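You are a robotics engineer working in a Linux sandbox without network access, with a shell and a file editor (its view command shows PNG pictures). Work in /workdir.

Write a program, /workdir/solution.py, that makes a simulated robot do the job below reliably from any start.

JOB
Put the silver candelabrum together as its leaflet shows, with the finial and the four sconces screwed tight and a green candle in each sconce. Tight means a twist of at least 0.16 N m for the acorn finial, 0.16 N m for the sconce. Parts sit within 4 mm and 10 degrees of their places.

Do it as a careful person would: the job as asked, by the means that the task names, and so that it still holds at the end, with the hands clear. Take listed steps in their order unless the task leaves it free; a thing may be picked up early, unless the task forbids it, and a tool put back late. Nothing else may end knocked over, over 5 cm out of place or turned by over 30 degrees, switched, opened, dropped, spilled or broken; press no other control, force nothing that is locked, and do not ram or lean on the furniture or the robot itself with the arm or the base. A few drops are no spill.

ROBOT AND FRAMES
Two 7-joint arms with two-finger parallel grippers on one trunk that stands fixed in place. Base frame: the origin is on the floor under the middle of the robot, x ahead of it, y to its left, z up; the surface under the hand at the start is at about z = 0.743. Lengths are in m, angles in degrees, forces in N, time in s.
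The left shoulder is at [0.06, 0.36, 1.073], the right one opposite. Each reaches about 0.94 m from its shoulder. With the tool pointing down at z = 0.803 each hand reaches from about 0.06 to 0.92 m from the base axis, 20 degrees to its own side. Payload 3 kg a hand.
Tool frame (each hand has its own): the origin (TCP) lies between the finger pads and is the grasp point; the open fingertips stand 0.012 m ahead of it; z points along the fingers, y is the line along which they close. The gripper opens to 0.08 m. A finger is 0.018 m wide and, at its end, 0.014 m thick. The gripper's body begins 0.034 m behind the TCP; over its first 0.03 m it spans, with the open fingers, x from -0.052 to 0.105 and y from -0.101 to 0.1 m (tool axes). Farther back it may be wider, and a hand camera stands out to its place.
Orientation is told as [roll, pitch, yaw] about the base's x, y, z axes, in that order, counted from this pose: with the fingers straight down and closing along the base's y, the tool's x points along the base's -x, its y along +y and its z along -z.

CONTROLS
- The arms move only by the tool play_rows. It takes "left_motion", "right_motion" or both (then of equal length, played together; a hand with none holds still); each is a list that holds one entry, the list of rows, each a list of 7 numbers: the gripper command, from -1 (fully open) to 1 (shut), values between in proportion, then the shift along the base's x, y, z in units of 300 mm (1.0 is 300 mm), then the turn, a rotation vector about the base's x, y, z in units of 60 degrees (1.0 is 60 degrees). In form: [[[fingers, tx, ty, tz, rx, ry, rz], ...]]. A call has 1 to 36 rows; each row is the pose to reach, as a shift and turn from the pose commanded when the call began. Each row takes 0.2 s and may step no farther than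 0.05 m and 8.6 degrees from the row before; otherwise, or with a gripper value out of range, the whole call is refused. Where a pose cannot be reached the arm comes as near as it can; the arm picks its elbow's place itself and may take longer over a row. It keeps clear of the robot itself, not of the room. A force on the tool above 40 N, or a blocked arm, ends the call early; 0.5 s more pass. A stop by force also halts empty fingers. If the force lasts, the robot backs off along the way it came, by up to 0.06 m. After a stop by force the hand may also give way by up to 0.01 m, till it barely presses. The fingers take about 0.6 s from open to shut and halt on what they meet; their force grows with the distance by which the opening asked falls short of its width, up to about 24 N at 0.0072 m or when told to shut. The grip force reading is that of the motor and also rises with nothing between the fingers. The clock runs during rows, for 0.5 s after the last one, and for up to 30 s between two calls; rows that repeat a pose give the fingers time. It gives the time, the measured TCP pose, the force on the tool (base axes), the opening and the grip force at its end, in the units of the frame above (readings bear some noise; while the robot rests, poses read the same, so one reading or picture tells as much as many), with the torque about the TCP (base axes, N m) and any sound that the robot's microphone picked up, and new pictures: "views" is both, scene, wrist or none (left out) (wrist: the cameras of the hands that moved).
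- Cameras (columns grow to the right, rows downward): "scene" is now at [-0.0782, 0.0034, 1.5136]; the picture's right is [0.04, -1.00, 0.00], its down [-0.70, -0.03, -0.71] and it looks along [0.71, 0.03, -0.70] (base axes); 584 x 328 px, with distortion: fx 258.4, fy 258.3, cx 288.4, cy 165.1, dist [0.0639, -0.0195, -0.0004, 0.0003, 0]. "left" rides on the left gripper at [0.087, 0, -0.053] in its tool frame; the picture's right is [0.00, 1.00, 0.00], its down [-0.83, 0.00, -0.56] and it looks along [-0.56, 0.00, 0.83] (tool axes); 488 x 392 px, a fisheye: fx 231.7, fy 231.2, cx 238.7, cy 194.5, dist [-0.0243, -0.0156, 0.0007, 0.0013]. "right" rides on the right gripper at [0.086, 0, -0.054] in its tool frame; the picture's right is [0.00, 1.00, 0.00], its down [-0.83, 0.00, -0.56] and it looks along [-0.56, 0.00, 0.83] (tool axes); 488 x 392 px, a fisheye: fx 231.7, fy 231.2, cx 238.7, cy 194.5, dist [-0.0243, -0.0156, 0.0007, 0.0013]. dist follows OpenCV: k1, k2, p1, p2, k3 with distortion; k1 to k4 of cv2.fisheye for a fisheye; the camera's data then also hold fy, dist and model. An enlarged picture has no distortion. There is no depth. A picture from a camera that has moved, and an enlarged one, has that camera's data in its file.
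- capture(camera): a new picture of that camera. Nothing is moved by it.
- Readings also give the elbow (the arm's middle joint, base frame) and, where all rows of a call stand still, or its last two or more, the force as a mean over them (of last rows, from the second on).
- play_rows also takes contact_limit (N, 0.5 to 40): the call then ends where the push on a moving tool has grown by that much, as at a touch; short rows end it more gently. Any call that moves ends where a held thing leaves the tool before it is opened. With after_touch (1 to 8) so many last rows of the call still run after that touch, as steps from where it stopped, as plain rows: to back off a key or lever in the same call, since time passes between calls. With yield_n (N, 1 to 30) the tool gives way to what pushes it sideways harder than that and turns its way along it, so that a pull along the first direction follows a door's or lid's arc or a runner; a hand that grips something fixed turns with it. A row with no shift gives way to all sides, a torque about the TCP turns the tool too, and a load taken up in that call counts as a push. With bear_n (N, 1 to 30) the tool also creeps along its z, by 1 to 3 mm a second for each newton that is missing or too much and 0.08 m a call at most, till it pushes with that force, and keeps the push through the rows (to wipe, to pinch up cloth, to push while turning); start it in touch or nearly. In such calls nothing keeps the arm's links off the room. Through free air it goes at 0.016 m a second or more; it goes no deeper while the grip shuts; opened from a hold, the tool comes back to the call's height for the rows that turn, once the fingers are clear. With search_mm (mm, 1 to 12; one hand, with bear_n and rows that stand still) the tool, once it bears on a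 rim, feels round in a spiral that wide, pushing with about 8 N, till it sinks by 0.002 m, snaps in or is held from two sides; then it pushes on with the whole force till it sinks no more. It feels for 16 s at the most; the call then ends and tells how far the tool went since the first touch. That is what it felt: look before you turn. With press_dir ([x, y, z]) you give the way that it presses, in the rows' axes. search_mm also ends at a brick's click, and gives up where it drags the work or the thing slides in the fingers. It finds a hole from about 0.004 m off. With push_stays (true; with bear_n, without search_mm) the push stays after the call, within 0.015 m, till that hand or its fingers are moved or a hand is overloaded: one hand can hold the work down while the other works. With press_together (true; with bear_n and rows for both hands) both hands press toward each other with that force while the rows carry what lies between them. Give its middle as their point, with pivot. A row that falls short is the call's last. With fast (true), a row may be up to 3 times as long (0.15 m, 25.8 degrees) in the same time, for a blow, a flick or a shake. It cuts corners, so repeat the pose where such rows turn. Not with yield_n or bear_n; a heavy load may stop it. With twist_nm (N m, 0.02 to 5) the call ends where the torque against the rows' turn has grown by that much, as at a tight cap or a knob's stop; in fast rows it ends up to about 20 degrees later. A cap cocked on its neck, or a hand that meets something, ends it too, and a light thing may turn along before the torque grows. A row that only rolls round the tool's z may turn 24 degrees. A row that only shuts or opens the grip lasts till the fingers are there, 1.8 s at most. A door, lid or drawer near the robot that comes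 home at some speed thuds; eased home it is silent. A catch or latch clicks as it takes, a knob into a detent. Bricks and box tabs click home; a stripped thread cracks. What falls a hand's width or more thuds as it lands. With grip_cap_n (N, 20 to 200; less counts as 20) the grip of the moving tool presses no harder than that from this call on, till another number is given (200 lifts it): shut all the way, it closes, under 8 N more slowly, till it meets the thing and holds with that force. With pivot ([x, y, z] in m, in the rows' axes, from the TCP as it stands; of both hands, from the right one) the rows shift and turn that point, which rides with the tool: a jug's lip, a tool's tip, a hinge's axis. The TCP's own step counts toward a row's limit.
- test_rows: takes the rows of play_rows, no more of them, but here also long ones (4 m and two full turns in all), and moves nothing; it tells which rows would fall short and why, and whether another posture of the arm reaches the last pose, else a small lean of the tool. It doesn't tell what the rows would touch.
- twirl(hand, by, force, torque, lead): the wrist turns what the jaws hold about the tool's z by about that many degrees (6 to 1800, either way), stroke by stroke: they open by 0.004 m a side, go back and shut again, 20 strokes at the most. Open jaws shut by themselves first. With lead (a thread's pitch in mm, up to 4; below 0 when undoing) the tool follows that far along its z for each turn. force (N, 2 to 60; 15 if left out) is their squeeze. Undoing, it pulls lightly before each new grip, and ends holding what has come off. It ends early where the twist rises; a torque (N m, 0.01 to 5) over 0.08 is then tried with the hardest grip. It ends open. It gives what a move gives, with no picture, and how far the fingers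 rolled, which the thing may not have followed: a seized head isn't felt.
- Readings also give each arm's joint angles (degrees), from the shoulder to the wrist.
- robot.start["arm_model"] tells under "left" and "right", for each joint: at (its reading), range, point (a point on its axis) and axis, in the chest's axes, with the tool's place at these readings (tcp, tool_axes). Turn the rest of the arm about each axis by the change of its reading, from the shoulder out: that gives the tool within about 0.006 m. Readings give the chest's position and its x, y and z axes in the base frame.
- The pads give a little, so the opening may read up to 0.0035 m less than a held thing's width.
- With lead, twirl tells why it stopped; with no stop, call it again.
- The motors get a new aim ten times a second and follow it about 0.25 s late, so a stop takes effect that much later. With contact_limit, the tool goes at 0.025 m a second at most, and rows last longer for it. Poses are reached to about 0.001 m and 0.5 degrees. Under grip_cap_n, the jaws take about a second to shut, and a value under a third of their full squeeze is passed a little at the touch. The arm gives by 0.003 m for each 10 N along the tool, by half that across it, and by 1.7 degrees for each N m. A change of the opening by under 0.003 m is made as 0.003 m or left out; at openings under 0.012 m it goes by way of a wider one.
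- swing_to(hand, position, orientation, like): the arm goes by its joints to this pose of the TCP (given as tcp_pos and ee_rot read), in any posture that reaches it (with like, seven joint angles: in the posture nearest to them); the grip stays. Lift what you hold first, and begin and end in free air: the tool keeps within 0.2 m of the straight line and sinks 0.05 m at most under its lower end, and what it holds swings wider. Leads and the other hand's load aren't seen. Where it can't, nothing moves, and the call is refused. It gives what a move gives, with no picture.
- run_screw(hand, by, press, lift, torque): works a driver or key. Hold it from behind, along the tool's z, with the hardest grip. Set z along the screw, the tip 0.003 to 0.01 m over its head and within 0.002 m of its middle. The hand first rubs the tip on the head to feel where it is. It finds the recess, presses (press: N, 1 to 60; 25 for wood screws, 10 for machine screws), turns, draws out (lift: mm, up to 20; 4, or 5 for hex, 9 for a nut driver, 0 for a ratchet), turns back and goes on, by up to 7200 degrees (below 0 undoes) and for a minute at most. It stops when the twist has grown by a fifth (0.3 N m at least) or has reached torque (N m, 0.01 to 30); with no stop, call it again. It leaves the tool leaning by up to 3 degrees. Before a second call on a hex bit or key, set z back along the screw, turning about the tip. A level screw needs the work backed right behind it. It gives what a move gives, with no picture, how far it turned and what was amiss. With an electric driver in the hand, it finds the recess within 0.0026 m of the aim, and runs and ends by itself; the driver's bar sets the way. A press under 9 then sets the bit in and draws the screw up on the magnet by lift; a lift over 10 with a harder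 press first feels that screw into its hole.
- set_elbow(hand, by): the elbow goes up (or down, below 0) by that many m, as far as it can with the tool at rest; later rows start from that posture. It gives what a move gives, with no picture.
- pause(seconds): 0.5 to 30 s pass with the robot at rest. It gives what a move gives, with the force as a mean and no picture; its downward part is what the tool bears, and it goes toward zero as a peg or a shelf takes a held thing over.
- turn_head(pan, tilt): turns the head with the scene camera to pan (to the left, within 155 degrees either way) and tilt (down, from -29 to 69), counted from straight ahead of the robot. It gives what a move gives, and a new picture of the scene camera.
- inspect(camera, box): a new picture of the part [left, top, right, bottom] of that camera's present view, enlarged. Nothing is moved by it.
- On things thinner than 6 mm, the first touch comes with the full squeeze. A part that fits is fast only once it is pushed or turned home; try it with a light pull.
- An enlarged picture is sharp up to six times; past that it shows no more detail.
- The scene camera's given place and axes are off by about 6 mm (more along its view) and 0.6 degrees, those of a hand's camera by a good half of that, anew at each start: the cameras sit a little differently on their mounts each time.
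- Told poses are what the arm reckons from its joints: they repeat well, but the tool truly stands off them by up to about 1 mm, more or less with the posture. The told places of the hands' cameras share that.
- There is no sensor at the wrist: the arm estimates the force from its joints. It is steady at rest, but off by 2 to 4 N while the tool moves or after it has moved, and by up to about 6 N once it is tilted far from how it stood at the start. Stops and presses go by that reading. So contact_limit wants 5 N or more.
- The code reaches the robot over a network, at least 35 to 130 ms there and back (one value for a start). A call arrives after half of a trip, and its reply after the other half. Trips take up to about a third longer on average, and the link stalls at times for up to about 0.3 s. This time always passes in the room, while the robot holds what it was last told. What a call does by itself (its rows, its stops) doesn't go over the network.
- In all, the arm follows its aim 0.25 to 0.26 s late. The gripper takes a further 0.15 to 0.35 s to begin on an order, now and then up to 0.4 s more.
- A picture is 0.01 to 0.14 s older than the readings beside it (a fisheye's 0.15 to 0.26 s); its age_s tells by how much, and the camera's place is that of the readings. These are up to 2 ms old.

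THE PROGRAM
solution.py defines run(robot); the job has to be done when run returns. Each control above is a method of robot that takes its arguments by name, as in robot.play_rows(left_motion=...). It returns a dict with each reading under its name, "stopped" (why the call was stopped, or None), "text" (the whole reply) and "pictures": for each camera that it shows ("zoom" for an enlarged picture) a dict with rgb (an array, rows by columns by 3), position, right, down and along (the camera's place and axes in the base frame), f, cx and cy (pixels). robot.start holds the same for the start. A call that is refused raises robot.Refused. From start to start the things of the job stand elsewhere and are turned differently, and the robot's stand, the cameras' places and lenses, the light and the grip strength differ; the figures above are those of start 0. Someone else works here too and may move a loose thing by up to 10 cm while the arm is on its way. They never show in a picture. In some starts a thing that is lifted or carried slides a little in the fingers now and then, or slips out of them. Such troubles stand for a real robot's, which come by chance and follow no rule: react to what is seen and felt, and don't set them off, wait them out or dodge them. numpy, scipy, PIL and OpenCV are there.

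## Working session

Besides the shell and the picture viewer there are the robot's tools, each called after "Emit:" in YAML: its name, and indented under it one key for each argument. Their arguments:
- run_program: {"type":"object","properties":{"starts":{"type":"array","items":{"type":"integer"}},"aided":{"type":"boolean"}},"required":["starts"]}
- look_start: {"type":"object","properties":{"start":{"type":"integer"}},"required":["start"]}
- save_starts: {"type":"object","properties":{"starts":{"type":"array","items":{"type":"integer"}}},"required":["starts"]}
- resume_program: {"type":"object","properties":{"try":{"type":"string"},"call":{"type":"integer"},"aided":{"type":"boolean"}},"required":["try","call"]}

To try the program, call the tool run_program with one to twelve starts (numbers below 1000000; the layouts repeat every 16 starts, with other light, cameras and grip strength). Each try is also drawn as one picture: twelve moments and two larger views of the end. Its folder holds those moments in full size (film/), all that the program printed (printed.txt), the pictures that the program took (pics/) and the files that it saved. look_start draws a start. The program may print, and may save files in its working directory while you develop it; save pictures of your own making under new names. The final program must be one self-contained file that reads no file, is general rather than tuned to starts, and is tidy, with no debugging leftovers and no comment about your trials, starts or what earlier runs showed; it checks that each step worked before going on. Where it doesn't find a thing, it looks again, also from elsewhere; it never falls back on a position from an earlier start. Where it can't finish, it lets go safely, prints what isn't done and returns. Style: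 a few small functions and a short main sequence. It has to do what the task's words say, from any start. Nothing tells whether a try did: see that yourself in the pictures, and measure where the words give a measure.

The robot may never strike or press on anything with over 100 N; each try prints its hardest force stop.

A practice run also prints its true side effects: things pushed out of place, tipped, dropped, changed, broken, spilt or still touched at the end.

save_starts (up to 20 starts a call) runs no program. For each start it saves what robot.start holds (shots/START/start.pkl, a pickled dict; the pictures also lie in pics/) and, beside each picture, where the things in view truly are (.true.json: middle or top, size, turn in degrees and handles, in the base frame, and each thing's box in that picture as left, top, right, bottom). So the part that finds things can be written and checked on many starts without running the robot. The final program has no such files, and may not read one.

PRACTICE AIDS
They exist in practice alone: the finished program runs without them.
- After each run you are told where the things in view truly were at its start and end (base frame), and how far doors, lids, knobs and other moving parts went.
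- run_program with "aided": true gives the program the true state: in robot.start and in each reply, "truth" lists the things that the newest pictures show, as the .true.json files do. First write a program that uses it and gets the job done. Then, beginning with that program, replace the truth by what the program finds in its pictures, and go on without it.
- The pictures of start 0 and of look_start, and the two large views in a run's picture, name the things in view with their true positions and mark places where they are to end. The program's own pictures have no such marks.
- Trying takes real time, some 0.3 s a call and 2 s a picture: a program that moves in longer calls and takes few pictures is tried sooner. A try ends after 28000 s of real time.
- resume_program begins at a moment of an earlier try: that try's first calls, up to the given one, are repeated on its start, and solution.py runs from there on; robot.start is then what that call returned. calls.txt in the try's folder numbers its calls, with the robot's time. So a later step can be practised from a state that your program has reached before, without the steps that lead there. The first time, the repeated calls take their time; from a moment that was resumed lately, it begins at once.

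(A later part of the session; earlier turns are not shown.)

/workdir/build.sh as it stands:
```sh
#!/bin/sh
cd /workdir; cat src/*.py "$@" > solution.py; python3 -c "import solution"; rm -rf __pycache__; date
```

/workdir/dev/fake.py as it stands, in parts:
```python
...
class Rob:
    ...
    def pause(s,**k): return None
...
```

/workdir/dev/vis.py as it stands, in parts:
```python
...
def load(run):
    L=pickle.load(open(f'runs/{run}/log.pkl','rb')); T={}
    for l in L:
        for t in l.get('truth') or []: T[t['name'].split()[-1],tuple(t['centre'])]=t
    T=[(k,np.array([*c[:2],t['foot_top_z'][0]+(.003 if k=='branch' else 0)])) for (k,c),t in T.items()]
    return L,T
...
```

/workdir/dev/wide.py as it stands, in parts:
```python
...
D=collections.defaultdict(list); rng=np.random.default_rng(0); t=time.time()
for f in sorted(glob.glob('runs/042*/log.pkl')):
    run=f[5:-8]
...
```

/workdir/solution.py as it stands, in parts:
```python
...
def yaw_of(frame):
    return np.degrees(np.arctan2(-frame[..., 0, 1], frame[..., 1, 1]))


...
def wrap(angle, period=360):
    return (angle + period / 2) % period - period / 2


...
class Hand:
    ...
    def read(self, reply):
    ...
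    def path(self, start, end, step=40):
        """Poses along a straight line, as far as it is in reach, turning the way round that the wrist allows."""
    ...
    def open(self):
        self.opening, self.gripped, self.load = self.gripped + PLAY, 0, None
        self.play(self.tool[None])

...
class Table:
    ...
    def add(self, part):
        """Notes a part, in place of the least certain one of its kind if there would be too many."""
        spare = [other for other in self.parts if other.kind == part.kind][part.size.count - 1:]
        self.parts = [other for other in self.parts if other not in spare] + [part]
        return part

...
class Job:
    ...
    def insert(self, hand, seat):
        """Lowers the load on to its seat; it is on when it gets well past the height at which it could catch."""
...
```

View /workdir/tmp/a.png

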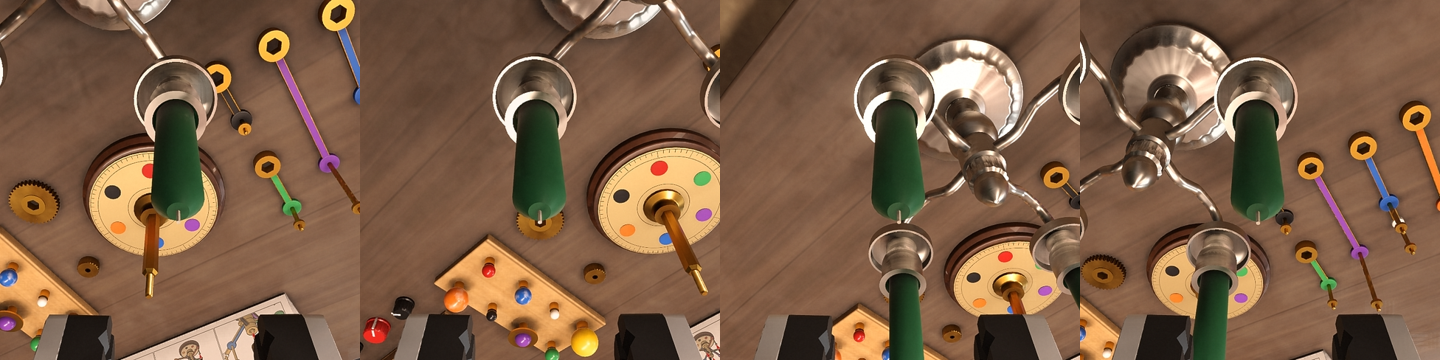

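Emit:
run_program:
  starts: [1000,1001,1002,1003,1004,1005,1006,1007,1012,1013,1014,1009]

```text
start 1000: the program ran to its end; ended at 1376 s after 729 calls; force stops 0; side effects: none; picture: runs/044_start1000/film.png
truly, at the start (base frame, m): candelabrum foot middle [0.795, 0.034, 0.818], turned -123.0 degrees; baluster stem middle [0.693, 0.169, 0.783], turned -109.0 degrees; four-armed branch middle [0.828, 0.243, 0.77], turned -86.0 degrees; drip pan middle [0.638, -0.002, 0.753], turned -95.0 degrees; green candle middle [0.583, -0.227, 0.803], turned -102.0 degrees; drip pan middle [0.715, -0.098, 0.753], turned -89.0 degrees; green candle middle [0.642, -0.239, 0.803], turned -102.0 degrees; drip pan middle [0.792, -0.093, 0.753], turned -94.0 degrees; green candle middle [0.701, -0.252, 0.803], turned -102.0 degrees; drip pan middle [0.857, -0.097, 0.753], turned -95.0 degrees; green candle middle [0.759, -0.265, 0.803], turned -102.0 degrees; acorn finial middle [0.637, 0.193, 0.767], turned -126.0 degrees; sconce middle [0.643, -0.149, 0.767], turned -77.0 degrees; sconce middle [0.705, -0.169, 0.767], turned -82.0 degrees; sconce middle [0.776, -0.163, 0.767], turned -95.0 degrees; sconce middle [0.839, -0.159, 0.767], turned -64.0 degrees
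truly, at the end (base frame, m): candelabrum foot middle [0.621, -0.53, 0.818], turned -162.0 degrees; baluster stem middle [0.62, -0.53, 0.813], turned -177.0 degrees; four-armed branch middle [0.621, -0.53, 0.87], turned -71.0 degrees; drip pan middle [0.698, -0.567, 0.889], turned -143.0 degrees; green candle middle [0.659, -0.454, 0.952], turned -128.0 degrees; drip pan middle [0.584, -0.605, 0.889], turned -139.0 degrees; green candle middle [0.545, -0.492, 0.952], turned -136.0 degrees; drip pan middle [0.545, -0.491, 0.889], turned -66.0 degrees; green candle middle [0.584, -0.606, 0.952], turned -135.0 degrees; drip pan middle [0.659, -0.454, 0.889], turned -148.0 degrees; green candle middle [0.697, -0.567, 0.952], turned -90.0 degrees; acorn finial middle [0.621, -0.53, 0.897], turned 147.0 degrees; sconce middle [0.545, -0.492, 0.905], turned -36.0 degrees; sconce middle [0.659, -0.454, 0.905], turned -24.0 degrees; sconce middle [0.583, -0.606, 0.905], turned -152.0 degrees; sconce middle [0.697, -0.568, 0.905], turned -105.0 degrees
The candelabrum is complete.

start 1001: the program ran to its end; ended at 1432 s after 720 calls; force stops 0; side effects: none; picture: runs/044_start1001/film.png
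truly, at the start (base frame, m): candelabrum foot middle [0.712, 0.018, 0.806], turned -96.0 degrees; baluster stem middle [0.672, 0.164, 0.771], turned -80.0 degrees; four-armed branch middle [0.817, 0.206, 0.758], turned -101.0 degrees; drip pan middle [0.613, -0.093, 0.741], turned -128.0 degrees; green candle middle [0.546, -0.305, 0.791], turned -78.0 degrees; drip pan middle [0.7, -0.112, 0.741], turned -96.0 degrees; green candle middle [0.605, -0.292, 0.791], turned -78.0 degrees; drip pan middle [0.77, -0.131, 0.741], turned -89.0 degrees; green candle middle [0.663, -0.28, 0.791], turned -78.0 degrees; drip pan middle [0.851, -0.011, 0.741], turned -131.0 degrees; green candle middle [0.722, -0.267, 0.791], turned -78.0 degrees; acorn finial middle [0.605, 0.178, 0.755], turned -132.0 degrees; sconce middle [0.578, -0.168, 0.755], turned -98.0 degrees; sconce middle [0.673, -0.175, 0.755], turned -94.0 degrees; sconce middle [0.777, -0.197, 0.755], turned -87.0 degrees; sconce middle [0.828, -0.21, 0.755], turned -82.0 degrees
truly, at the end (base frame, m): candelabrum foot middle [0.567, -0.583, 0.806], turned -150.0 degrees; baluster stem middle [0.567, -0.583, 0.801], turned -136.0 degrees; four-armed branch middle [0.567, -0.582, 0.858], turned -150.0 degrees; drip pan middle [0.65, -0.605, 0.877], turned 135.0 degrees; green candle middle [0.589, -0.5, 0.94], turned -100.0 degrees; drip pan middle [0.546, -0.663, 0.877], turned -156.0 degrees; green candle middle [0.485, -0.561, 0.94], turned -115.0 degrees; drip pan middle [0.485, -0.56, 0.877], turned 167.0 degrees; green candle middle [0.546, -0.664, 0.94], turned -115.0 degrees; drip pan middle [0.589, -0.5, 0.877], turned 131.0 degrees; green candle middle [0.65, -0.604, 0.94], turned -108.0 degrees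; acorn finial middle [0.567, -0.583, 0.885], turned 155.0 degrees; sconce middle [0.649, -0.604, 0.893], turned -178.0 degrees; sconce middle [0.589, -0.5, 0.893], turned -59.0 degrees; sconce middle [0.545, -0.664, 0.893], turned -141.0 degrees; sconce middle [0.485, -0.561, 0.893], turned -123.0 degrees
Setback: the finial does not go on
The candelabrum is complete.

start 1002: the program ran to its end; ended at 1461 s after 794 calls; force stops 0; side effects: none; picture: runs/044_start1002/film.png
truly, at the start (base frame, m): candelabrum foot middle [0.727, 0.016, 0.817], turned -78.0 degrees; baluster stem middle [0.642, 0.19, 0.781], turned -80.0 degrees; four-armed branch middle [0.846, 0.21, 0.768], turned -88.0 degrees; drip pan middle [0.556, -0.075, 0.751], turned -84.0 degrees; green candle middle [0.554, -0.288, 0.801], turned -74.0 degrees; drip pan middle [0.68, -0.098, 0.751], turned -98.0 degrees; green candle middle [0.611, -0.271, 0.801], turned -74.0 degrees; drip pan middle [0.775, -0.105, 0.751], turned -95.0 degrees; green candle middle [0.669, -0.254, 0.801], turned -74.0 degrees; drip pan middle [0.861, -0.052, 0.751], turned -97.0 degrees; green candle middle [0.727, -0.237, 0.801], turned -74.0 degrees; acorn finial middle [0.579, 0.237, 0.765], turned -90.0 degrees; sconce middle [0.552, -0.146, 0.765], turned -66.0 degrees; sconce middle [0.63, -0.16, 0.765], turned -97.0 degrees; sconce middle [0.715, -0.167, 0.765], turned -95.0 degrees; sconce middle [0.795, -0.168, 0.765], turned -119.0 degrees
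truly, at the end (base frame, m): candelabrum foot middle [0.608, -0.532, 0.817], turned -95.0 degrees; baluster stem middle [0.607, -0.532, 0.811], turned -132.0 degrees; four-armed branch middle [0.608, -0.532, 0.868], turned 175.0 degrees; drip pan middle [0.674, -0.477, 0.887], turned -168.0 degrees; green candle middle [0.554, -0.467, 0.95], turned -92.0 degrees; drip pan middle [0.663, -0.596, 0.887], turned 153.0 degrees; green candle middle [0.543, -0.587, 0.95], turned -108.0 degrees; drip pan middle [0.543, -0.586, 0.887], turned 154.0 degrees; green candle middle [0.663, -0.598, 0.95], turned -139.0 degrees; drip pan middle [0.554, -0.467, 0.887], turned -50.0 degrees; green candle middle [0.674, -0.478, 0.95], turned -93.0 degrees; acorn finial middle [0.608, -0.532, 0.895], turned -178.0 degrees; sconce middle [0.673, -0.478, 0.903], turned 147.0 degrees; sconce middle [0.662, -0.597, 0.903], turned -83.0 degrees; sconce middle [0.554, -0.467, 0.903], turned -52.0 degrees; sconce middle [0.543, -0.587, 0.903], turned -168.0 degrees
The candelabrum is complete.

start 1003: the program ran to its end; ended at 1572 s after 810 calls; force stops 0; side effects: none; picture: runs/044_start1003/film.png
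truly, at the start (base frame, m): candelabrum foot middle [0.776, -0.011, 0.802], turned -101.0 degrees; baluster stem middle [0.589, 0.034, 0.766], turned -73.0 degrees; four-armed branch middle [0.837, 0.168, 0.753], turned -99.0 degrees; drip pan middle [0.635, -0.05, 0.736], turned -96.0 degrees; green candle middle [0.64, -0.275, 0.786], turned -95.0 degrees; drip pan middle [0.688, -0.132, 0.736], turned -84.0 degrees; green candle middle [0.7, -0.281, 0.786], turned -95.0 degrees; drip pan middle [0.775, -0.132, 0.736], turned -130.0 degrees; green candle middle [0.76, -0.287, 0.786], turned -95.0 degrees; drip pan middle [0.895, -0.104, 0.736], turned -73.0 degrees; green candle middle [0.819, -0.292, 0.786], turned -95.0 degrees; acorn finial middle [0.716, 0.107, 0.75], turned -102.0 degrees; sconce middle [0.547, -0.175, 0.75], turned -93.0 degrees; sconce middle [0.676, -0.194, 0.75], turned -71.0 degrees; sconce middle [0.762, -0.211, 0.75], turned -117.0 degrees; sconce middle [0.858, -0.213, 0.75], turned -113.0 degrees
truly, at the end (base frame, m): candelabrum foot middle [0.587, -0.551, 0.802], turned -168.0 degrees; baluster stem middle [0.587, -0.55, 0.796], turned -143.0 degrees; four-armed branch middle [0.587, -0.55, 0.853], turned -168.0 degrees; drip pan middle [0.659, -0.596, 0.872], turned -125.0 degrees; green candle middle [0.634, -0.479, 0.935], turned -113.0 degrees; drip pan middle [0.541, -0.62, 0.872], turned 160.0 degrees; green candle middle [0.516, -0.504, 0.935], turned -120.0 degrees; drip pan middle [0.517, -0.503, 0.872], turned 121.0 degrees; green candle middle [0.541, -0.622, 0.935], turned -132.0 degrees; drip pan middle [0.633, -0.479, 0.872], turned -87.0 degrees; green candle middle [0.659, -0.597, 0.935], turned -121.0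 degrees; acorn finial middle [0.587, -0.551, 0.88], turned 169.0 degrees; sconce middle [0.658, -0.596, 0.888], turned -147.0 degrees; sconce middle [0.541, -0.621, 0.888], turned -45.0 degrees; sconce middle [0.516, -0.504, 0.888], turned -63.0 degrees; sconce middle [0.633, -0.479, 0.888], turned -156.0 degrees
Setback: the pan has slipped
Setback: the candle does not go on
The candelabrum is complete.

start 1004: the program ran to its end; ended at 1588 s after 795 calls; force stops 0; side effects: none; picture: runs/044_start1004/film.png
truly, at the start (base frame, m): candelabrum foot middle [0.71, 0.021, 0.812], turned -86.0 degrees; baluster stem middle [0.611, 0.109, 0.777], turned -92.0 degrees; four-armed branch middle [0.835, 0.197, 0.764], turned -91.0 degrees; drip pan middle [0.59, -0.05, 0.747], turned -84.0 degrees; green candle middle [0.668, -0.223, 0.797], turned -95.0 degrees; drip pan middle [0.831, -0.015, 0.747], turned -65.0 degrees; green candle middle [0.727, -0.229, 0.797], turned -95.0 degrees; drip pan middle [0.712, -0.102, 0.747], turned -94.0 degrees; green candle middle [0.787, -0.234, 0.797], turned -95.0 degrees; drip pan middle [0.899, -0.112, 0.747], turned -95.0 degrees; green candle middle [0.847, -0.24, 0.797], turned -95.0 degrees; acorn finial middle [0.672, 0.16, 0.761], turned -57.0 degrees; sconce middle [0.567, -0.166, 0.761], turned -72.0 degrees; sconce middle [0.634, -0.154, 0.761], turned -75.0 degrees; sconce middle [0.701, -0.165, 0.761], turned -101.0 degrees; sconce middle [0.827, -0.155, 0.761], turned -114.0 degrees
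truly, at the end (base frame, m): candelabrum foot middle [0.622, -0.495, 0.812], turned -125.0 degrees; baluster stem middle [0.622, -0.496, 0.807], turned -143.0 degrees; four-armed branch middle [0.622, -0.496, 0.864], turned 145.0 degrees; drip pan middle [0.705, -0.482, 0.883], turned -47.0 degrees; green candle middle [0.706, -0.482, 0.946], turned -122.0 degrees; drip pan middle [0.538, -0.511, 0.883], turned -86.0 degrees; green candle middle [0.637, -0.58, 0.946], turned -123.0 degrees; drip pan middle [0.637, -0.58, 0.883], turned -144.0 degrees; green candle middle [0.538, -0.511, 0.946], turned -123.0 degrees; drip pan middle [0.607, -0.414, 0.883], turned -100.0 degrees; green candle middle [0.607, -0.413, 0.946], turned -107.0 degrees; acorn finial middle [0.622, -0.495, 0.891], turned -139.0 degrees; sconce middle [0.705, -0.481, 0.899], turned -117.0 degrees; sconce middle [0.637, -0.58, 0.899], turned -90.0 degrees; sconce middle [0.607, -0.412, 0.899], turned -44.0 degrees; sconce middle [0.538, -0.511, 0.899], turned -64.0 degrees
Setback: the foot has slipped
Setback: the fingers missed the stem
Setback: the branch has slipped
Setback: the pan has slipped
The candelabrum is complete.

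start 1005: the program ran to its end; ended at 1322 s after 678 calls; force stops 0; side effects: none; picture: runs/044_start1005/film.png
truly, at the start (base frame, m): candelabrum foot middle [0.703, 0.022, 0.814], turned -79.0 degrees; baluster stem middle [0.667, 0.167, 0.778], turned -66.0 degrees; four-armed branch middle [0.805, 0.192, 0.766], turned -85.0 degrees; drip pan middle [0.572, -0.025, 0.748], turned -123.0 degrees; green candle middle [0.557, -0.262, 0.798], turned -102.0 degrees; drip pan middle [0.677, -0.101, 0.748], turned -90.0 degrees; green candle middle [0.615, -0.274, 0.798], turned -102.0 degrees; drip pan middle [0.766, -0.102, 0.748], turned -81.0 degrees; green candle middle [0.674, -0.286, 0.798], turned -102.0 degrees; drip pan middle [0.838, -0.104, 0.748], turned -103.0 degrees; green candle middle [0.733, -0.299, 0.798], turned -102.0 degrees; acorn finial middle [0.568, 0.212, 0.762], turned -107.0 degrees; sconce middle [0.58, -0.203, 0.762], turned -102.0 degrees; sconce middle [0.637, -0.199, 0.762], turned -87.0 degrees; sconce middle [0.731, -0.2, 0.762], turned -63.0 degrees; sconce middle [0.789, -0.194, 0.762], turned -82.0 degrees
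truly, at the end (base frame, m): candelabrum foot middle [0.596, -0.557, 0.814], turned -118.0 degrees; baluster stem middle [0.596, -0.557, 0.808], turned -140.0 degrees; four-armed branch middle [0.597, -0.558, 0.865], turned 151.0 degrees; drip pan middle [0.679, -0.535, 0.884], turned -175.0 degrees; green candle middle [0.574, -0.476, 0.947], turned -122.0 degrees; drip pan middle [0.621, -0.639, 0.884], turned -179.0 degrees; green candle middle [0.515, -0.581, 0.947], turned -129.0 degrees; drip pan middle [0.516, -0.58, 0.884], turned -58.0 degrees; green candle middle [0.62, -0.639, 0.947], turned -130.0 degrees; drip pan middle [0.573, -0.477, 0.884], turned -139.0 degrees; green candle middle [0.678, -0.534, 0.947], turned -129.0 degrees; acorn finial middle [0.596, -0.557, 0.892], turned 169.0 degrees; sconce middle [0.573, -0.476, 0.9], turned -60.0 degrees; sconce middle [0.515, -0.581, 0.9], turned -90.0 degrees; sconce middle [0.62, -0.639, 0.9], turned -32.0 degrees; sconce middle [0.678, -0.534, 0.9], turned -126.0 degrees
The candelabrum is complete.

start 1006: the program ran to its end; ended at 1442 s after 752 calls; force stops 0; side effects: none; picture: runs/044_start1006/film.png
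truly, at the start (base frame, m): candelabrum foot middle [0.712, 0.008, 0.815], turned -109.0 degrees; baluster stem middle [0.71, 0.119, 0.779], turned -84.0 degrees; four-armed branch middle [0.866, 0.166, 0.766], turned -93.0 degrees; drip pan middle [0.595, 0.012, 0.749], turned -84.0 degrees; green candle middle [0.568, -0.31, 0.799], turned -77.0 degrees; drip pan middle [0.832, -0.025, 0.749], turned -98.0 degrees; green candle middle [0.627, -0.297, 0.799], turned -77.0 degrees; drip pan middle [0.735, -0.118, 0.749], turned -87.0 degrees; green candle middle [0.685, -0.283, 0.799], turned -77.0 degrees; drip pan middle [0.89, -0.137, 0.749], turned -112.0 degrees; green candle middle [0.744, -0.27, 0.799], turned -77.0 degrees; acorn finial middle [0.708, 0.229, 0.763], turned -130.0 degrees; sconce middle [0.642, -0.177, 0.763], turned -80.0 degrees; sconce middle [0.733, -0.191, 0.763], turned -103.0 degrees; sconce middle [0.792, -0.177, 0.763], turned -111.0 degrees; sconce middle [0.843, -0.219, 0.763], turned -104.0 degrees
truly, at the end (base frame, m): candelabrum foot middle [0.612, -0.574, 0.815], turned -140.0 degrees; baluster stem middle [0.613, -0.574, 0.809], turned -152.0 degrees; four-armed branch middle [0.612, -0.574, 0.866], turned 130.0 degrees; drip pan middle [0.697, -0.582, 0.885], turned -141.0 degrees; green candle middle [0.619, -0.49, 0.948], turned -96.0 degrees; drip pan middle [0.528, -0.567, 0.885], turned -178.0 degrees; green candle middle [0.528, -0.568, 0.948], turned -103.0 degrees; drip pan middle [0.606, -0.659, 0.885], turned 148.0 degrees; green candle middle [0.606, -0.659, 0.948], turned -113.0 degrees; drip pan middle [0.619, -0.491, 0.885], turned -147.0 degrees; green candle middle [0.697, -0.581, 0.948], turned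 -141.0 degrees; acorn finial middle [0.612, -0.574, 0.893], turned 134.0 degrees; sconce middle [0.697, -0.581, 0.901], turned -74.0 degrees; sconce middle [0.528, -0.567, 0.901], turned -66.0 degrees; sconce middle [0.606, -0.659, 0.901], turned -160.0 degrees; sconce middle [0.619, -0.49, 0.901], turned -133.0 degrees
Setback: the fingers missed the finial
The candelabrum is complete.

start 1007: the program ran to its end; ended at 1474 s after 756 calls; force stops 0; side effects: none; picture: runs/044_start1007/film.png
truly, at the start (base frame, m): candelabrum foot middle [0.761, 0.177, 0.808], turned -102.0 degrees; baluster stem middle [0.616, 0.161, 0.772], turned -63.0 degrees; four-armed branch middle [0.783, 0.367, 0.759], turned -66.0 degrees; drip pan middle [0.632, 0.065, 0.742], turned -67.0 degrees; green candle middle [0.631, -0.145, 0.792], turned -85.0 degrees; drip pan middle [0.71, 0.051, 0.742], turned -87.0 degrees; green candle middle [0.691, -0.14, 0.792], turned -85.0 degrees; drip pan middle [0.781, 0.023, 0.742], turned -90.0 degrees; green candle middle [0.75, -0.134, 0.792], turned -85.0 degrees; drip pan middle [0.858, -0.012, 0.742], turned -89.0 degrees; green candle middle [0.81, -0.129, 0.792], turned -85.0 degrees; acorn finial middle [0.534, 0.329, 0.756], turned -79.0 degrees; sconce middle [0.653, -0.047, 0.756], turned -75.0 degrees; sconce middle [0.7, -0.057, 0.756], turned -83.0 degrees; sconce middle [0.786, -0.046, 0.756], turned -105.0 degrees; sconce middle [0.876, -0.077, 0.756], turned -59.0 degrees
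truly, at the end (base frame, m): candelabrum foot middle [0.681, -0.425, 0.808], turned -155.0 degrees; baluster stem middle [0.68, -0.426, 0.802], turned -116.0 degrees; four-armed branch middle [0.681, -0.425, 0.859], turned -65.0 degrees; drip pan middle [0.76, -0.454, 0.878], turned -14.0 degrees; green candle middle [0.711, -0.346, 0.941], turned -105.0 degrees; drip pan middle [0.652, -0.504, 0.878], turned 148.0 degrees; green candle middle [0.601, -0.395, 0.941], turned -105.0 degrees; drip pan middle [0.602, -0.395, 0.878], turned -43.0 degrees; green candle middle [0.652, -0.505, 0.941], turned -114.0 degrees; drip pan middle [0.711, -0.346, 0.878], turned 57.0 degrees; green candle middle [0.761, -0.455, 0.941], turned -62.0 degrees; acorn finial middle [0.681, -0.425, 0.886], turned -171.0 degrees; sconce middle [0.651, -0.505, 0.894], turned -53.0 degrees; sconce middle [0.602, -0.396, 0.894], turned -31.0 degrees; sconce middle [0.761, -0.455, 0.894], turned -117.0 degrees; sconce middle [0.711, -0.346, 0.894], turned -103.0 degrees
The candelabrum is complete.

start 1012: the program ran to its end; ended at 1393 s after 720 calls; force stops 0; side effects: none; picture: runs/044_start1012/film.png
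truly, at the start (base frame, m): candelabrum foot middle [0.729, -0.003, 0.802], turned -107.0 degrees; baluster stem middle [0.653, 0.151, 0.766], turned -119.0 degrees; four-armed branch middle [0.829, 0.21, 0.753], turned -117.0 degrees; drip pan middle [0.598, 0.013, 0.736], turned -109.0 degrees; green candle middle [0.574, -0.258, 0.786], turned -103.0 degrees; drip pan middle [0.709, -0.119, 0.736], turned -91.0 degrees; green candle middle [0.633, -0.271, 0.786], turned -103.0 degrees; drip pan middle [0.784, -0.13, 0.736], turned -96.0 degrees; green candle middle [0.691, -0.285, 0.786], turned -103.0 degrees; drip pan middle [0.872, -0.02, 0.736], turned -123.0 degrees; green candle middle [0.75, -0.298, 0.786], turned -103.0 degrees; acorn finial middle [0.665, 0.233, 0.75], turned -77.0 degrees; sconce middle [0.594, -0.181, 0.75], turned -80.0 degrees; sconce middle [0.672, -0.177, 0.75], turned -109.0 degrees; sconce middle [0.797, -0.2, 0.75], turned -78.0 degrees; sconce middle [0.856, -0.209, 0.75], turned -77.0 degrees
truly, at the end (base frame, m): candelabrum foot middle [0.607, -0.532, 0.802], turned -162.0 degrees; baluster stem middle [0.607, -0.532, 0.796], turned 177.0 degrees; four-armed branch middle [0.607, -0.532, 0.853], turned -162.0 degrees; drip pan middle [0.682, -0.57, 0.872], turned -165.0 degrees; green candle middle [0.646, -0.457, 0.935], turned -130.0 degrees; drip pan middle [0.568, -0.606, 0.872], turned -140.0 degrees; green candle middle [0.532, -0.492, 0.935], turned -121.0 degrees; drip pan middle [0.532, -0.493, 0.872], turned 170.0 degrees; green candle middle [0.568, -0.607, 0.935], turned -138.0 degrees; drip pan middle [0.646, -0.457, 0.872], turned -150.0 degrees; green candle middle [0.683, -0.571, 0.935], turned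 -129.0 degrees; acorn finial middle [0.607, -0.532, 0.88], turned -159.0 degrees; sconce middle [0.568, -0.607, 0.888], turned -58.0 degrees; sconce middle [0.532, -0.493, 0.888], turned -68.0 degrees; sconce middle [0.682, -0.571, 0.888], turned -123.0 degrees; sconce middle [0.646, -0.456, 0.888], turned -98.0 degrees
Setback: the fingers missed the pan
The candelabrum is complete.

start 1013: the program ran to its end; ended at 1306 s after 683 calls; force stops 0; side effects: none; picture: runs/044_start1013/film.png
truly, at the start (base frame, m): candelabrum foot middle [0.478, 0.627, 0.803], turned -48.0 degrees; baluster stem middle [0.297, 0.584, 0.767], turned -39.0 degrees; four-armed branch middle [0.345, 0.767, 0.754], turned -35.0 degrees; drip pan middle [0.512, 0.392, 0.737], turned -55.0 degrees; green candle middle [0.583, 0.327, 0.787], turned -38.0 degrees; drip pan middle [0.408, 0.505, 0.737], turned -9.0 degrees; green candle middle [0.62, 0.374, 0.787], turned -38.0 degrees; drip pan middle [0.521, 0.501, 0.737], turned -43.0 degrees; green candle middle [0.657, 0.421, 0.787], turned -38.0 degrees; drip pan middle [0.61, 0.567, 0.737], turned -76.0 degrees; green candle middle [0.694, 0.469, 0.787], turned -38.0 degrees; acorn finial middle [0.3, 0.658, 0.751], turned -40.0 degrees; sconce middle [0.411, 0.399, 0.751], turned -9.0 degrees; sconce middle [0.575, 0.438, 0.751], turned -49.0 degrees; sconce middle [0.647, 0.505, 0.751], turned -39.0 degrees; sconce middle [0.719, 0.556, 0.751], turned -42.0 degrees
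truly, at the end (base frame, m): candelabrum foot middle [0.53, 0.692, 0.803], turned -67.0 degrees; baluster stem middle [0.529, 0.692, 0.797], turned -37.0 degrees; four-armed branch middle [0.53, 0.692, 0.854], turned -68.0 degrees; drip pan middle [0.498, 0.613, 0.873], turned -40.0 degrees; green candle middle [0.452, 0.725, 0.936], turned 8.0 degrees; drip pan middle [0.608, 0.658, 0.873], turned -32.0 degrees; green candle middle [0.497, 0.613, 0.936], turned -30.0 degrees; drip pan middle [0.452, 0.725, 0.873], turned 24.0 degrees; green candle middle [0.609, 0.659, 0.936], turned -30.0 degrees; drip pan middle [0.562, 0.77, 0.873], turned -76.0 degrees; green candle middle [0.563, 0.77, 0.936], turned -22.0 degrees; acorn finial middle [0.53, 0.692, 0.881], turned -82.0 degrees; sconce middle [0.562, 0.77, 0.889], turned 6.0 degrees; sconce middle [0.497, 0.613, 0.889], turned -5.0 degrees; sconce middle [0.451, 0.724, 0.889], turned 55.0 degrees; sconce middle [0.608, 0.659, 0.889], turned -60.0 degrees
The candelabrum is complete.

start 1014: the program ran to its end; ended at 1657 s after 890 calls; force stops 0; side effects: none; picture: runs/044_start1014/film.png
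truly, at the start (base frame, m): candelabrum foot middle [0.734, 0.031, 0.815], turned -78.0 degrees; baluster stem middle [0.702, 0.193, 0.78], turned -98.0 degrees; four-armed branch middle [0.836, 0.225, 0.767], turned -80.0 degrees; drip pan middle [0.643, -0.099, 0.75], turned -66.0 degrees; green candle middle [0.645, -0.228, 0.8], turned -96.0 degrees; drip pan middle [0.716, -0.102, 0.75], turned -92.0 degrees; green candle middle [0.705, -0.235, 0.8], turned -96.0 degrees; drip pan middle [0.787, -0.102, 0.75], turned -84.0 degrees; green candle middle [0.764, -0.242, 0.8], turned -96.0 degrees; drip pan middle [0.873, -0.033, 0.75], turned -77.0 degrees; green candle middle [0.824, -0.249, 0.8], turned -96.0 degrees; acorn finial middle [0.647, 0.272, 0.764], turned -84.0 degrees; sconce middle [0.57, -0.102, 0.764], turned -75.0 degrees; sconce middle [0.685, -0.168, 0.764], turned -85.0 degrees; sconce middle [0.809, -0.168, 0.764], turned -95.0 degrees; sconce middle [0.92, -0.193, 0.764], turned -82.0 degrees
truly, at the end (base frame, m): candelabrum foot middle [0.62, -0.513, 0.815], turned -117.0 degrees; baluster stem middle [0.619, -0.513, 0.81], turned -177.0 degrees; four-armed branch middle [0.619, -0.513, 0.867], turned -117.0 degrees; drip pan middle [0.701, -0.488, 0.886], turned -102.0 degrees; green candle middle [0.539, -0.539, 0.949], turned -131.0 degrees; drip pan middle [0.645, -0.594, 0.886], turned -141.0 degrees; green candle middle [0.594, -0.433, 0.949], turned -107.0 degrees; drip pan middle [0.539, -0.539, 0.886], turned 167.0 degrees; green candle middle [0.645, -0.595, 0.949], turned -147.0 degrees; drip pan middle [0.594, -0.434, 0.886], turned -105.0 degrees; green candle middle [0.701, -0.488, 0.949], turned -115.0 degrees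; acorn finial middle [0.62, -0.513, 0.894], turned -169.0 degrees; sconce middle [0.7, -0.488, 0.902], turned -131.0 degrees; sconce middle [0.539, -0.539, 0.902], turned -43.0 degrees; sconce middle [0.645, -0.594, 0.902], turned -45.0 degrees; sconce middle [0.594, -0.433, 0.902], turned -160.0 degrees
Setback: the fingers missed the pan
The candelabrum is complete.

start 1009: the program ran to its end; ended at 1660 s after 852 calls; force stops 0; side effects: none; picture: runs/044_start1009/film.png
truly, at the start (base frame, m): candelabrum foot middle [0.702, 0.118, 0.808], turned -90.0 degrees; baluster stem middle [0.602, 0.221, 0.772], turned -75.0 degrees; four-armed branch middle [0.775, 0.286, 0.759], turned -91.0 degrees; drip pan middle [0.564, 0.035, 0.742], turned -100.0 degrees; green candle middle [0.655, -0.178, 0.792], turned -84.0 degrees; drip pan middle [0.68, -0.009, 0.742], turned -95.0 degrees; green candle middle [0.715, -0.172, 0.792], turned -84.0 degrees; drip pan middle [0.765, -0.005, 0.742], turned -76.0 degrees; green candle middle [0.775, -0.166, 0.792], turned -84.0 degrees; drip pan middle [0.849, 0.082, 0.742], turned -122.0 degrees; green candle middle [0.834, -0.159, 0.792], turned -84.0 degrees; acorn finial middle [0.572, 0.322, 0.756], turned -93.0 degrees; sconce middle [0.6, -0.106, 0.756], turned -77.0 degrees; sconce middle [0.697, -0.086, 0.756], turned -96.0 degrees; sconce middle [0.752, -0.081, 0.756], turned -48.0 degrees; sconce middle [0.867, -0.085, 0.756], turned -76.0 degrees
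truly, at the end (base frame, m): candelabrum foot middle [0.657, -0.45, 0.808], turned -158.0 degrees; baluster stem middle [0.656, -0.45, 0.802], turned -120.0 degrees; four-armed branch middle [0.657, -0.45, 0.859], turned -159.0 degrees; drip pan middle [0.735, -0.485, 0.878], turned -154.0 degrees; green candle middle [0.735, -0.485, 0.941], turned -111.0 degrees; drip pan middle [0.623, -0.527, 0.878], turned 159.0 degrees; green candle middle [0.692, -0.372, 0.941], turned -102.0 degrees; drip pan middle [0.58, -0.416, 0.878], turned -166.0 degrees; green candle middle [0.58, -0.415, 0.941], turned -109.0 degrees; drip pan middle [0.692, -0.373, 0.878], turned -107.0 degrees; green candle middle [0.623, -0.528, 0.941], turned -119.0 degrees; acorn finial middle [0.657, -0.45, 0.886], turned -145.0 degrees; sconce middle [0.734, -0.485, 0.894], turned -100.0 degrees; sconce middle [0.691, -0.372, 0.894], turned -109.0 degrees; sconce middle [0.622, -0.527, 0.894], turned -25.0 degrees; sconce middle [0.579, -0.415, 0.894], turned -118.0 degrees
Setback: the finial has slipped
Setback: the sconce has slipped
The candelabrum is complete.
```

```bash
cd /workdir && cp solution.py tmp/solution_044.py && ls runs/044_start1000 runs/044_start1000/film && sed -n '395,425p' runs/044_start1000/calls.txt | cut -c1-220
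```

```text
runs/044_start1000:
calls.txt
film
film.png
pics
printed.txt
solution.py

runs/044_start1000/film:
00_0s.png
01_40s.png
02_106s.png
03_156s.png
04_224s.png
05_317s.png
06_487s.png
07_673s.png
08_878s.png
09_1028s.png
10_1201s.png
11_1376s.png
395 773.1 s play_rows
396 777.2 s play_rows
397 778.4 s play_rows
398 780.0 s play_rows
399 781.9 s play_rows
400 783.5 s play_rows
401 785.1 s play_rows
402 789.7 s play_rows
403 792.4 s play_rows
404 792.5 s inspect
405 794.1 s play_rows
406 796.5 s play_rows
407 797.7 s play_rows
408 801.2 s play_rows
409 802.5 s play_rows
410 803.3 s play_rows
411 805.0 s play_rows
412 806.2 s play_rows
413 809.8 s play_rows
414 811.4 s play_rows
415 815.9 s play_rows
416 817.8 s play_rows
417 821.8 s play_rows
418 823.5 s play_rows
419 828.0 s play_rows
420 829.9 s play_rows
421 833.5 s play_rows
422 835.0 s play_rows
423 839.5 s play_rows
424 841.4 s play_rows
425 845.2 s play_rows
```

View /workdir/runs/044_start1004/film.png

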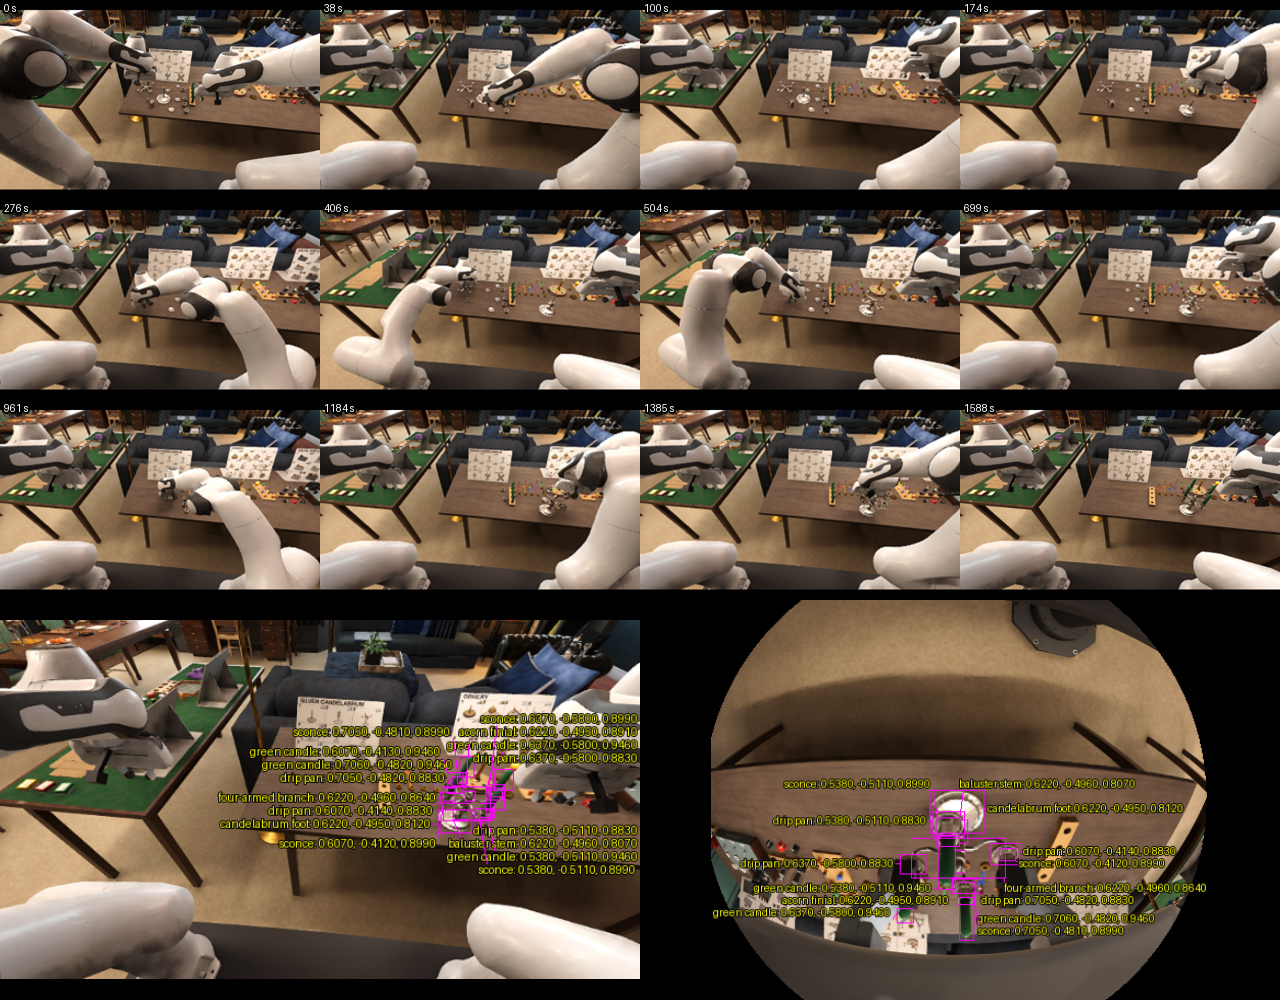

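```bash
cd /workdir && python3 - <<'E'
import glob
for r in sorted(glob.glob('runs/044_*')):
    L=[l.split() for l in open(r+'/calls.txt') if l[0].isdigit()]
    ins=[int(l[0]) for l in L if l[3]=='inspect']
    print(r,[(b,b-a) for a,b in zip(ins,ins[1:]) if b-a>33])
E
cat > dev/undo.py <<'E'
import numpy as np
from scipy.spatial.transform import Rotation as R
def run(robot):
    r=robot.pause(seconds=0.5)
    side='right' if r['right_tcp_pos'][2]<r['left_tcp_pos'][2] else 'left'
    S=dict(r=r,g=1-50/40)
    def play(rows,**k):
        S['r']=robot.play_rows(**{side+'_motion':[rows]},**k); return S['r']
    def go(p):
        for _ in range(2):
            d=np.array(p)-S['r'][side+'_tcp_pos']; n=int(np.linalg.norm(d)/.02)+1
            play([[S['g'],*(d*min(i/n,1)/.3).tolist(),0,0,0] for i in range(1,n+3)])
    def grip(g): S['g']=g; play([[g,0,0,0,0,0,0]]); return torque()
    def torque():
        S['r']=robot.pause(seconds=0.5); return S['r'][side+'_moment'][2]
    def truth():
        T=robot.capture(camera=side)['truth']; return T
    p=np.array(r[side+'_tcp_pos']); go(p+[0,0,.1])
    T=truth(); items=[t for t in T if t['name'] in('sconce','acorn finial')]
    for it in items:
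        def now():
            T=truth()
            t=min((t for t in T if t['name']==it['name']),key=lambda t:np.linalg.norm(np.subtract(t['centre'],it['centre'])))
            b=[t for t in T if 'branch' in t['name']]
            key=[k for k in t if 'yaw' in k or 'turn' in k][0]
            return t,(t[key]-b[0][key] if b else np.nan)
        fin='finial' in it['name']; w=25 if fin else 30
        grip(1-(w+16)/40); go(np.add(it['centre'],[0,0,.08]))
        t,a0=now(); c=np.add(t['centre'],[0,0,-.0045 if fin else .01]); go(c+[0,0,.05]); go(c)
        b0=torque(); b1=grip(1); out=[]
        for i in range(14):
            play([[1,0,0,0,0,0,1.5/60]]*2); out.append(S['r'][side+'_moment'][2])
        b2=grip(1-(w+16)/40); go(c+[0,0,.08]); t,a1=now()
        print(it['name'][-6:],f'{b0-b2:.2f}',' '.join(f'{b2-o:.2f}' for o in out),'turned',(a1-a0+180)%360-180)
E
cp dev/undo.py solution.py
```

```text
runs/044_start1000 [(252, 66), (452, 48), (516, 51), (580, 51), (641, 48)]
runs/044_start1001 [(283, 75), (455, 48), (513, 44), (573, 47), (633, 47)]
runs/044_start1002 [(226, 66), (520, 169), (579, 46), (644, 52), (706, 49)]
runs/044_start1003 [(234, 69), (460, 73), (521, 48), (578, 44), (679, 60)]
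runs/044_start1004 [(309, 66), (530, 48), (591, 48), (649, 45), (708, 46)]
runs/044_start1005 [(223, 66), (393, 45), (449, 43), (532, 51), (591, 46)]
runs/044_start1006 [(284, 69), (481, 53), (540, 45), (598, 45), (665, 54)]
runs/044_start1007 [(223, 66), (436, 45), (494, 45), (552, 45), (666, 63)]
runs/044_start1009 [(253, 63), (427, 47), (487, 47), (659, 82), (761, 47)]
runs/044_start1012 [(225, 63), (422, 46), (483, 48), (545, 49), (633, 47)]
runs/044_start1013 [(230, 75), (398, 62), (465, 54), (525, 47), (593, 53)]
runs/044_start1014 [(296, 118), (498, 49), (562, 51), (633, 58), (799, 95)]
```

Emit:
resume_program:
  try: "044_start1002"
  call: 706
  aided: true

```text
start 1002: the program ran to its end; ended at 1465 s after 159 calls; force stops 0; side effects: none; picture: runs/045_start1002/film.png
truly, at the start (base frame, m): candelabrum foot middle [0.727, 0.016, 0.817], turned -78.0 degrees; baluster stem middle [0.642, 0.19, 0.781], turned -80.0 degrees; four-armed branch middle [0.846, 0.21, 0.768], turned -88.0 degrees; drip pan middle [0.556, -0.075, 0.751], turned -84.0 degrees; green candle middle [0.554, -0.288, 0.801], turned -74.0 degrees; drip pan middle [0.68, -0.098, 0.751], turned -98.0 degrees; green candle middle [0.611, -0.271, 0.801], turned -74.0 degrees; drip pan middle [0.775, -0.105, 0.751], turned -95.0 degrees; green candle middle [0.669, -0.254, 0.801], turned -74.0 degrees; drip pan middle [0.861, -0.052, 0.751], turned -97.0 degrees; green candle middle [0.727, -0.237, 0.801], turned -74.0 degrees; acorn finial middle [0.579, 0.237, 0.765], turned -90.0 degrees; sconce middle [0.552, -0.146, 0.765], turned -66.0 degrees; sconce middle [0.63, -0.16, 0.765], turned -97.0 degrees; sconce middle [0.715, -0.167, 0.765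], turned -95.0 degrees; sconce middle [0.795, -0.168, 0.765], turned -119.0 degrees
truly, at the end (base frame, m): candelabrum foot middle [0.608, -0.533, 0.817], turned -94.0 degrees; baluster stem middle [0.607, -0.532, 0.811], turned -131.0 degrees; four-armed branch middle [0.608, -0.532, 0.868], turned 176.0 degrees; drip pan middle [0.673, -0.476, 0.887], turned -166.0 degrees; green candle middle [0.554, -0.288, 0.801], turned -74.0 degrees; drip pan middle [0.664, -0.596, 0.887], turned 154.0 degrees; green candle middle [0.611, -0.271, 0.801], turned -74.0 degrees; drip pan middle [0.544, -0.587, 0.887], turned 155.0 degrees; green candle middle [0.669, -0.254, 0.801], turned -74.0 degrees; drip pan middle [0.553, -0.469, 0.887], turned -48.0 degrees; green candle middle [0.727, -0.237, 0.801], turned -74.0 degrees; acorn finial middle [0.608, -0.533, 0.895], turned -171.0 degrees; sconce middle [0.672, -0.477, 0.903], turned 169.0 degrees; sconce middle [0.664, -0.596, 0.903], turned -60.0 degrees; sconce middle [0.552, -0.468, 0.903], turned -36.0 degrees; sconce middle [0.544, -0.588, 0.903], turned -147.0 degrees
finial -0.15 0.28 0.19 0.18 0.11 0.06 -0.02 -0.05 -0.06 0.14 0.27 0.26 0.23 0.25 0.20 turned 6.0
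sconce -0.08 0.48 0.45 0.35 0.32 0.31 0.35 0.39 0.26 0.15 0.14 0.07 0.20 0.16 0.08 turned 21.0
sconce 0.08 0.32 0.31 0.27 0.23 0.13 0.12 0.07 0.11 0.11 0.05 0.05 0.00 0.04 0.03 turned 22.0
sconce 0.10 0.16 0.08 0.02 0.06 0.09 0.14 0.19 0.16 0.13 0.09 0.04 0.16 0.03 0.11 turned 15.0
sconce 0.01 0.46 0.46 0.39 0.30 0.32 0.25 0.17 0.16 0.08 0.05 -0.01 0.01 0.00 0.07 turned 21.0
```

```bash
cd /workdir && ./build.sh && grep -h HEARD runs/04*/trace.txt | sed 's/.*HEARD//' | sort | uniq -c | sort -rn | head; cat > dev/past.py <<'E'
import sys,pickle,glob,numpy as np
sys.path.insert(0,'.'); sys.dont_write_bytecode=True
from solution import *
for r in sorted(glob.glob('runs/'+sys.argv[1])):
    L=pickle.load(open(r+'/log.pkl','rb')); out=[]
    i=0
    while i<len(L):
        if L[i]['name']=='play' and L[i]['k'].get('fast'):
            a=max(j for j in range(i) if L[j].get('truth')); b=min(j for j in range(i,len(L)) if L[j].get('truth'))
            tool0=[l for l in L[:a] if l['name']=='play'][-1]['got']; tool1=L[i]['before']
            T0,T1=L[a]['truth'],L[b]['truth']
            key=[k for k in T0[0] if 'yaw' in k or 'turn' in k][0]
            def near(T,p):
                c=[t for t in T if t['name'] in('sconce','acorn finial') and norm(np.subtract(t['centre'],p))<.025]
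                return c[0] if c else None
            def ref(T):
                c=[t for t in T if 'branch' in t['name']]; return c[0][key] if c else np.nan
            p0,p1=near(T0,tool0[:3,3]),near(T1,tool1[:3,3])
            if p0 is None:
                # from the picture before the pick
                k=max(j for j in range(a) if L[j].get('truth') and L[j]['name'] in('sconce','finial'))
                pl=[l for l in L[k:a] if l['name']=='play']; low=min(pl,key=lambda l:l['got'][2,3]) if pl else None
                if low is not None: tool0=low['got']; p0=near(L[k]['truth'],tool0[:3,3])
            if p0 and p1:
                y0=p0[key]+yaw_of(tool1)-yaw_of(tool0)-ref(T0); y1=p1[key]-ref(T1)
                out.append(f"{p0['name'][-6:-4]} {wrap(y0-y1):.0f}")
            else: out.append('?')
            i=b
        i+=1
    print(r[5:],*out,sep='  ')
E
python3 dev/past.py '043*'
```

```text
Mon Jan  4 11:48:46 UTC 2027
      7  thud
043_start304  fi 14  sc 11  sc 11  sc 36  sc 14
043_start306  fi 13  sc 10  sc 12  sc 11  sc 8
043_start307  fi 7  sc 13  sc 9  sc 10  sc 25
043_start311  fi 19  sc 9  sc 9  sc 9  sc 7
043_start312  fi 83  fi 21  sc 8  sc 5  sc 4  sc 15
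043_start313  fi 15  sc 13  sc 8  sc 11  sc 13
043_start314  fi 12  sc 17  sc 8  sc 10  sc 9
043_start315  fi 13  sc 13  sc 9  sc 10  sc 11
043_start373  fi 9  sc 4  sc 16  sc 15  sc 12
043_start390  fi 18  sc 12  sc 8  sc 9  sc 13
```

```bash
cd /workdir && sed -i "s/c=\[t for t in T if 'branch' in t\['name'\]\]/c=[t for t in T if ('foot' if 'finial' in p0['name'] else 'branch') in t['name']]/" dev/past.py && python3 dev/past.py '043*' | cut -c1-30; grep -h "SEATED finial" runs/043_start373/trace.txt runs/043_start307/trace.txt
python3 - <<'E'
s=open('dev/undo.py').read()
a=s.index("        b0=torque()")
s=s[:a]+'''        out=[]
        for i in range(14):
            play([[1,0,0,0,0,0,0]]); play([[1,0,0,0,0,0,4/60]],fast=True); m=S['r'][side+'_moment'][2]; ww=S['r'][side+'_grip_width']
            S['g']=1-(w+16)/40; play([[S['g'],0,0,0,0,0,0]]); m=S['r'][side+'_moment'][2]-m
            out.append(f"{m:.2f}@{(now()[1]-a0+180)%360-180:.0f}/{ww*1e3:.1f}")
        print(it['name'][-6:],*out)
'''
s=s.replace("if 'branch' in t['name']","if ('foot' if 'finial' in it['name'] else 'branch') in t['name']")
open('dev/undo2.py','w').write(s)
E
cp dev/undo2.py solution.py
```

```text
043_start304  fi 14  sc 11  sc
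043_start306  fi 13  sc 10  sc
043_start307  fi 8  sc 13  sc 
043_start311  fi 19  sc 9  sc 
043_start312  fi 83  fi 20  sc
043_start313  fi 16  sc 13  sc
043_start314  fi 12  sc 17  sc
043_start315  fi 13  sc 13  sc
043_start373  fi 9  sc 4  sc 1
043_start390  fi 17  sc 12  sc
[221 441s] SEATED finial True 0.10
[253 504s] SEATED finial True 0.12
```

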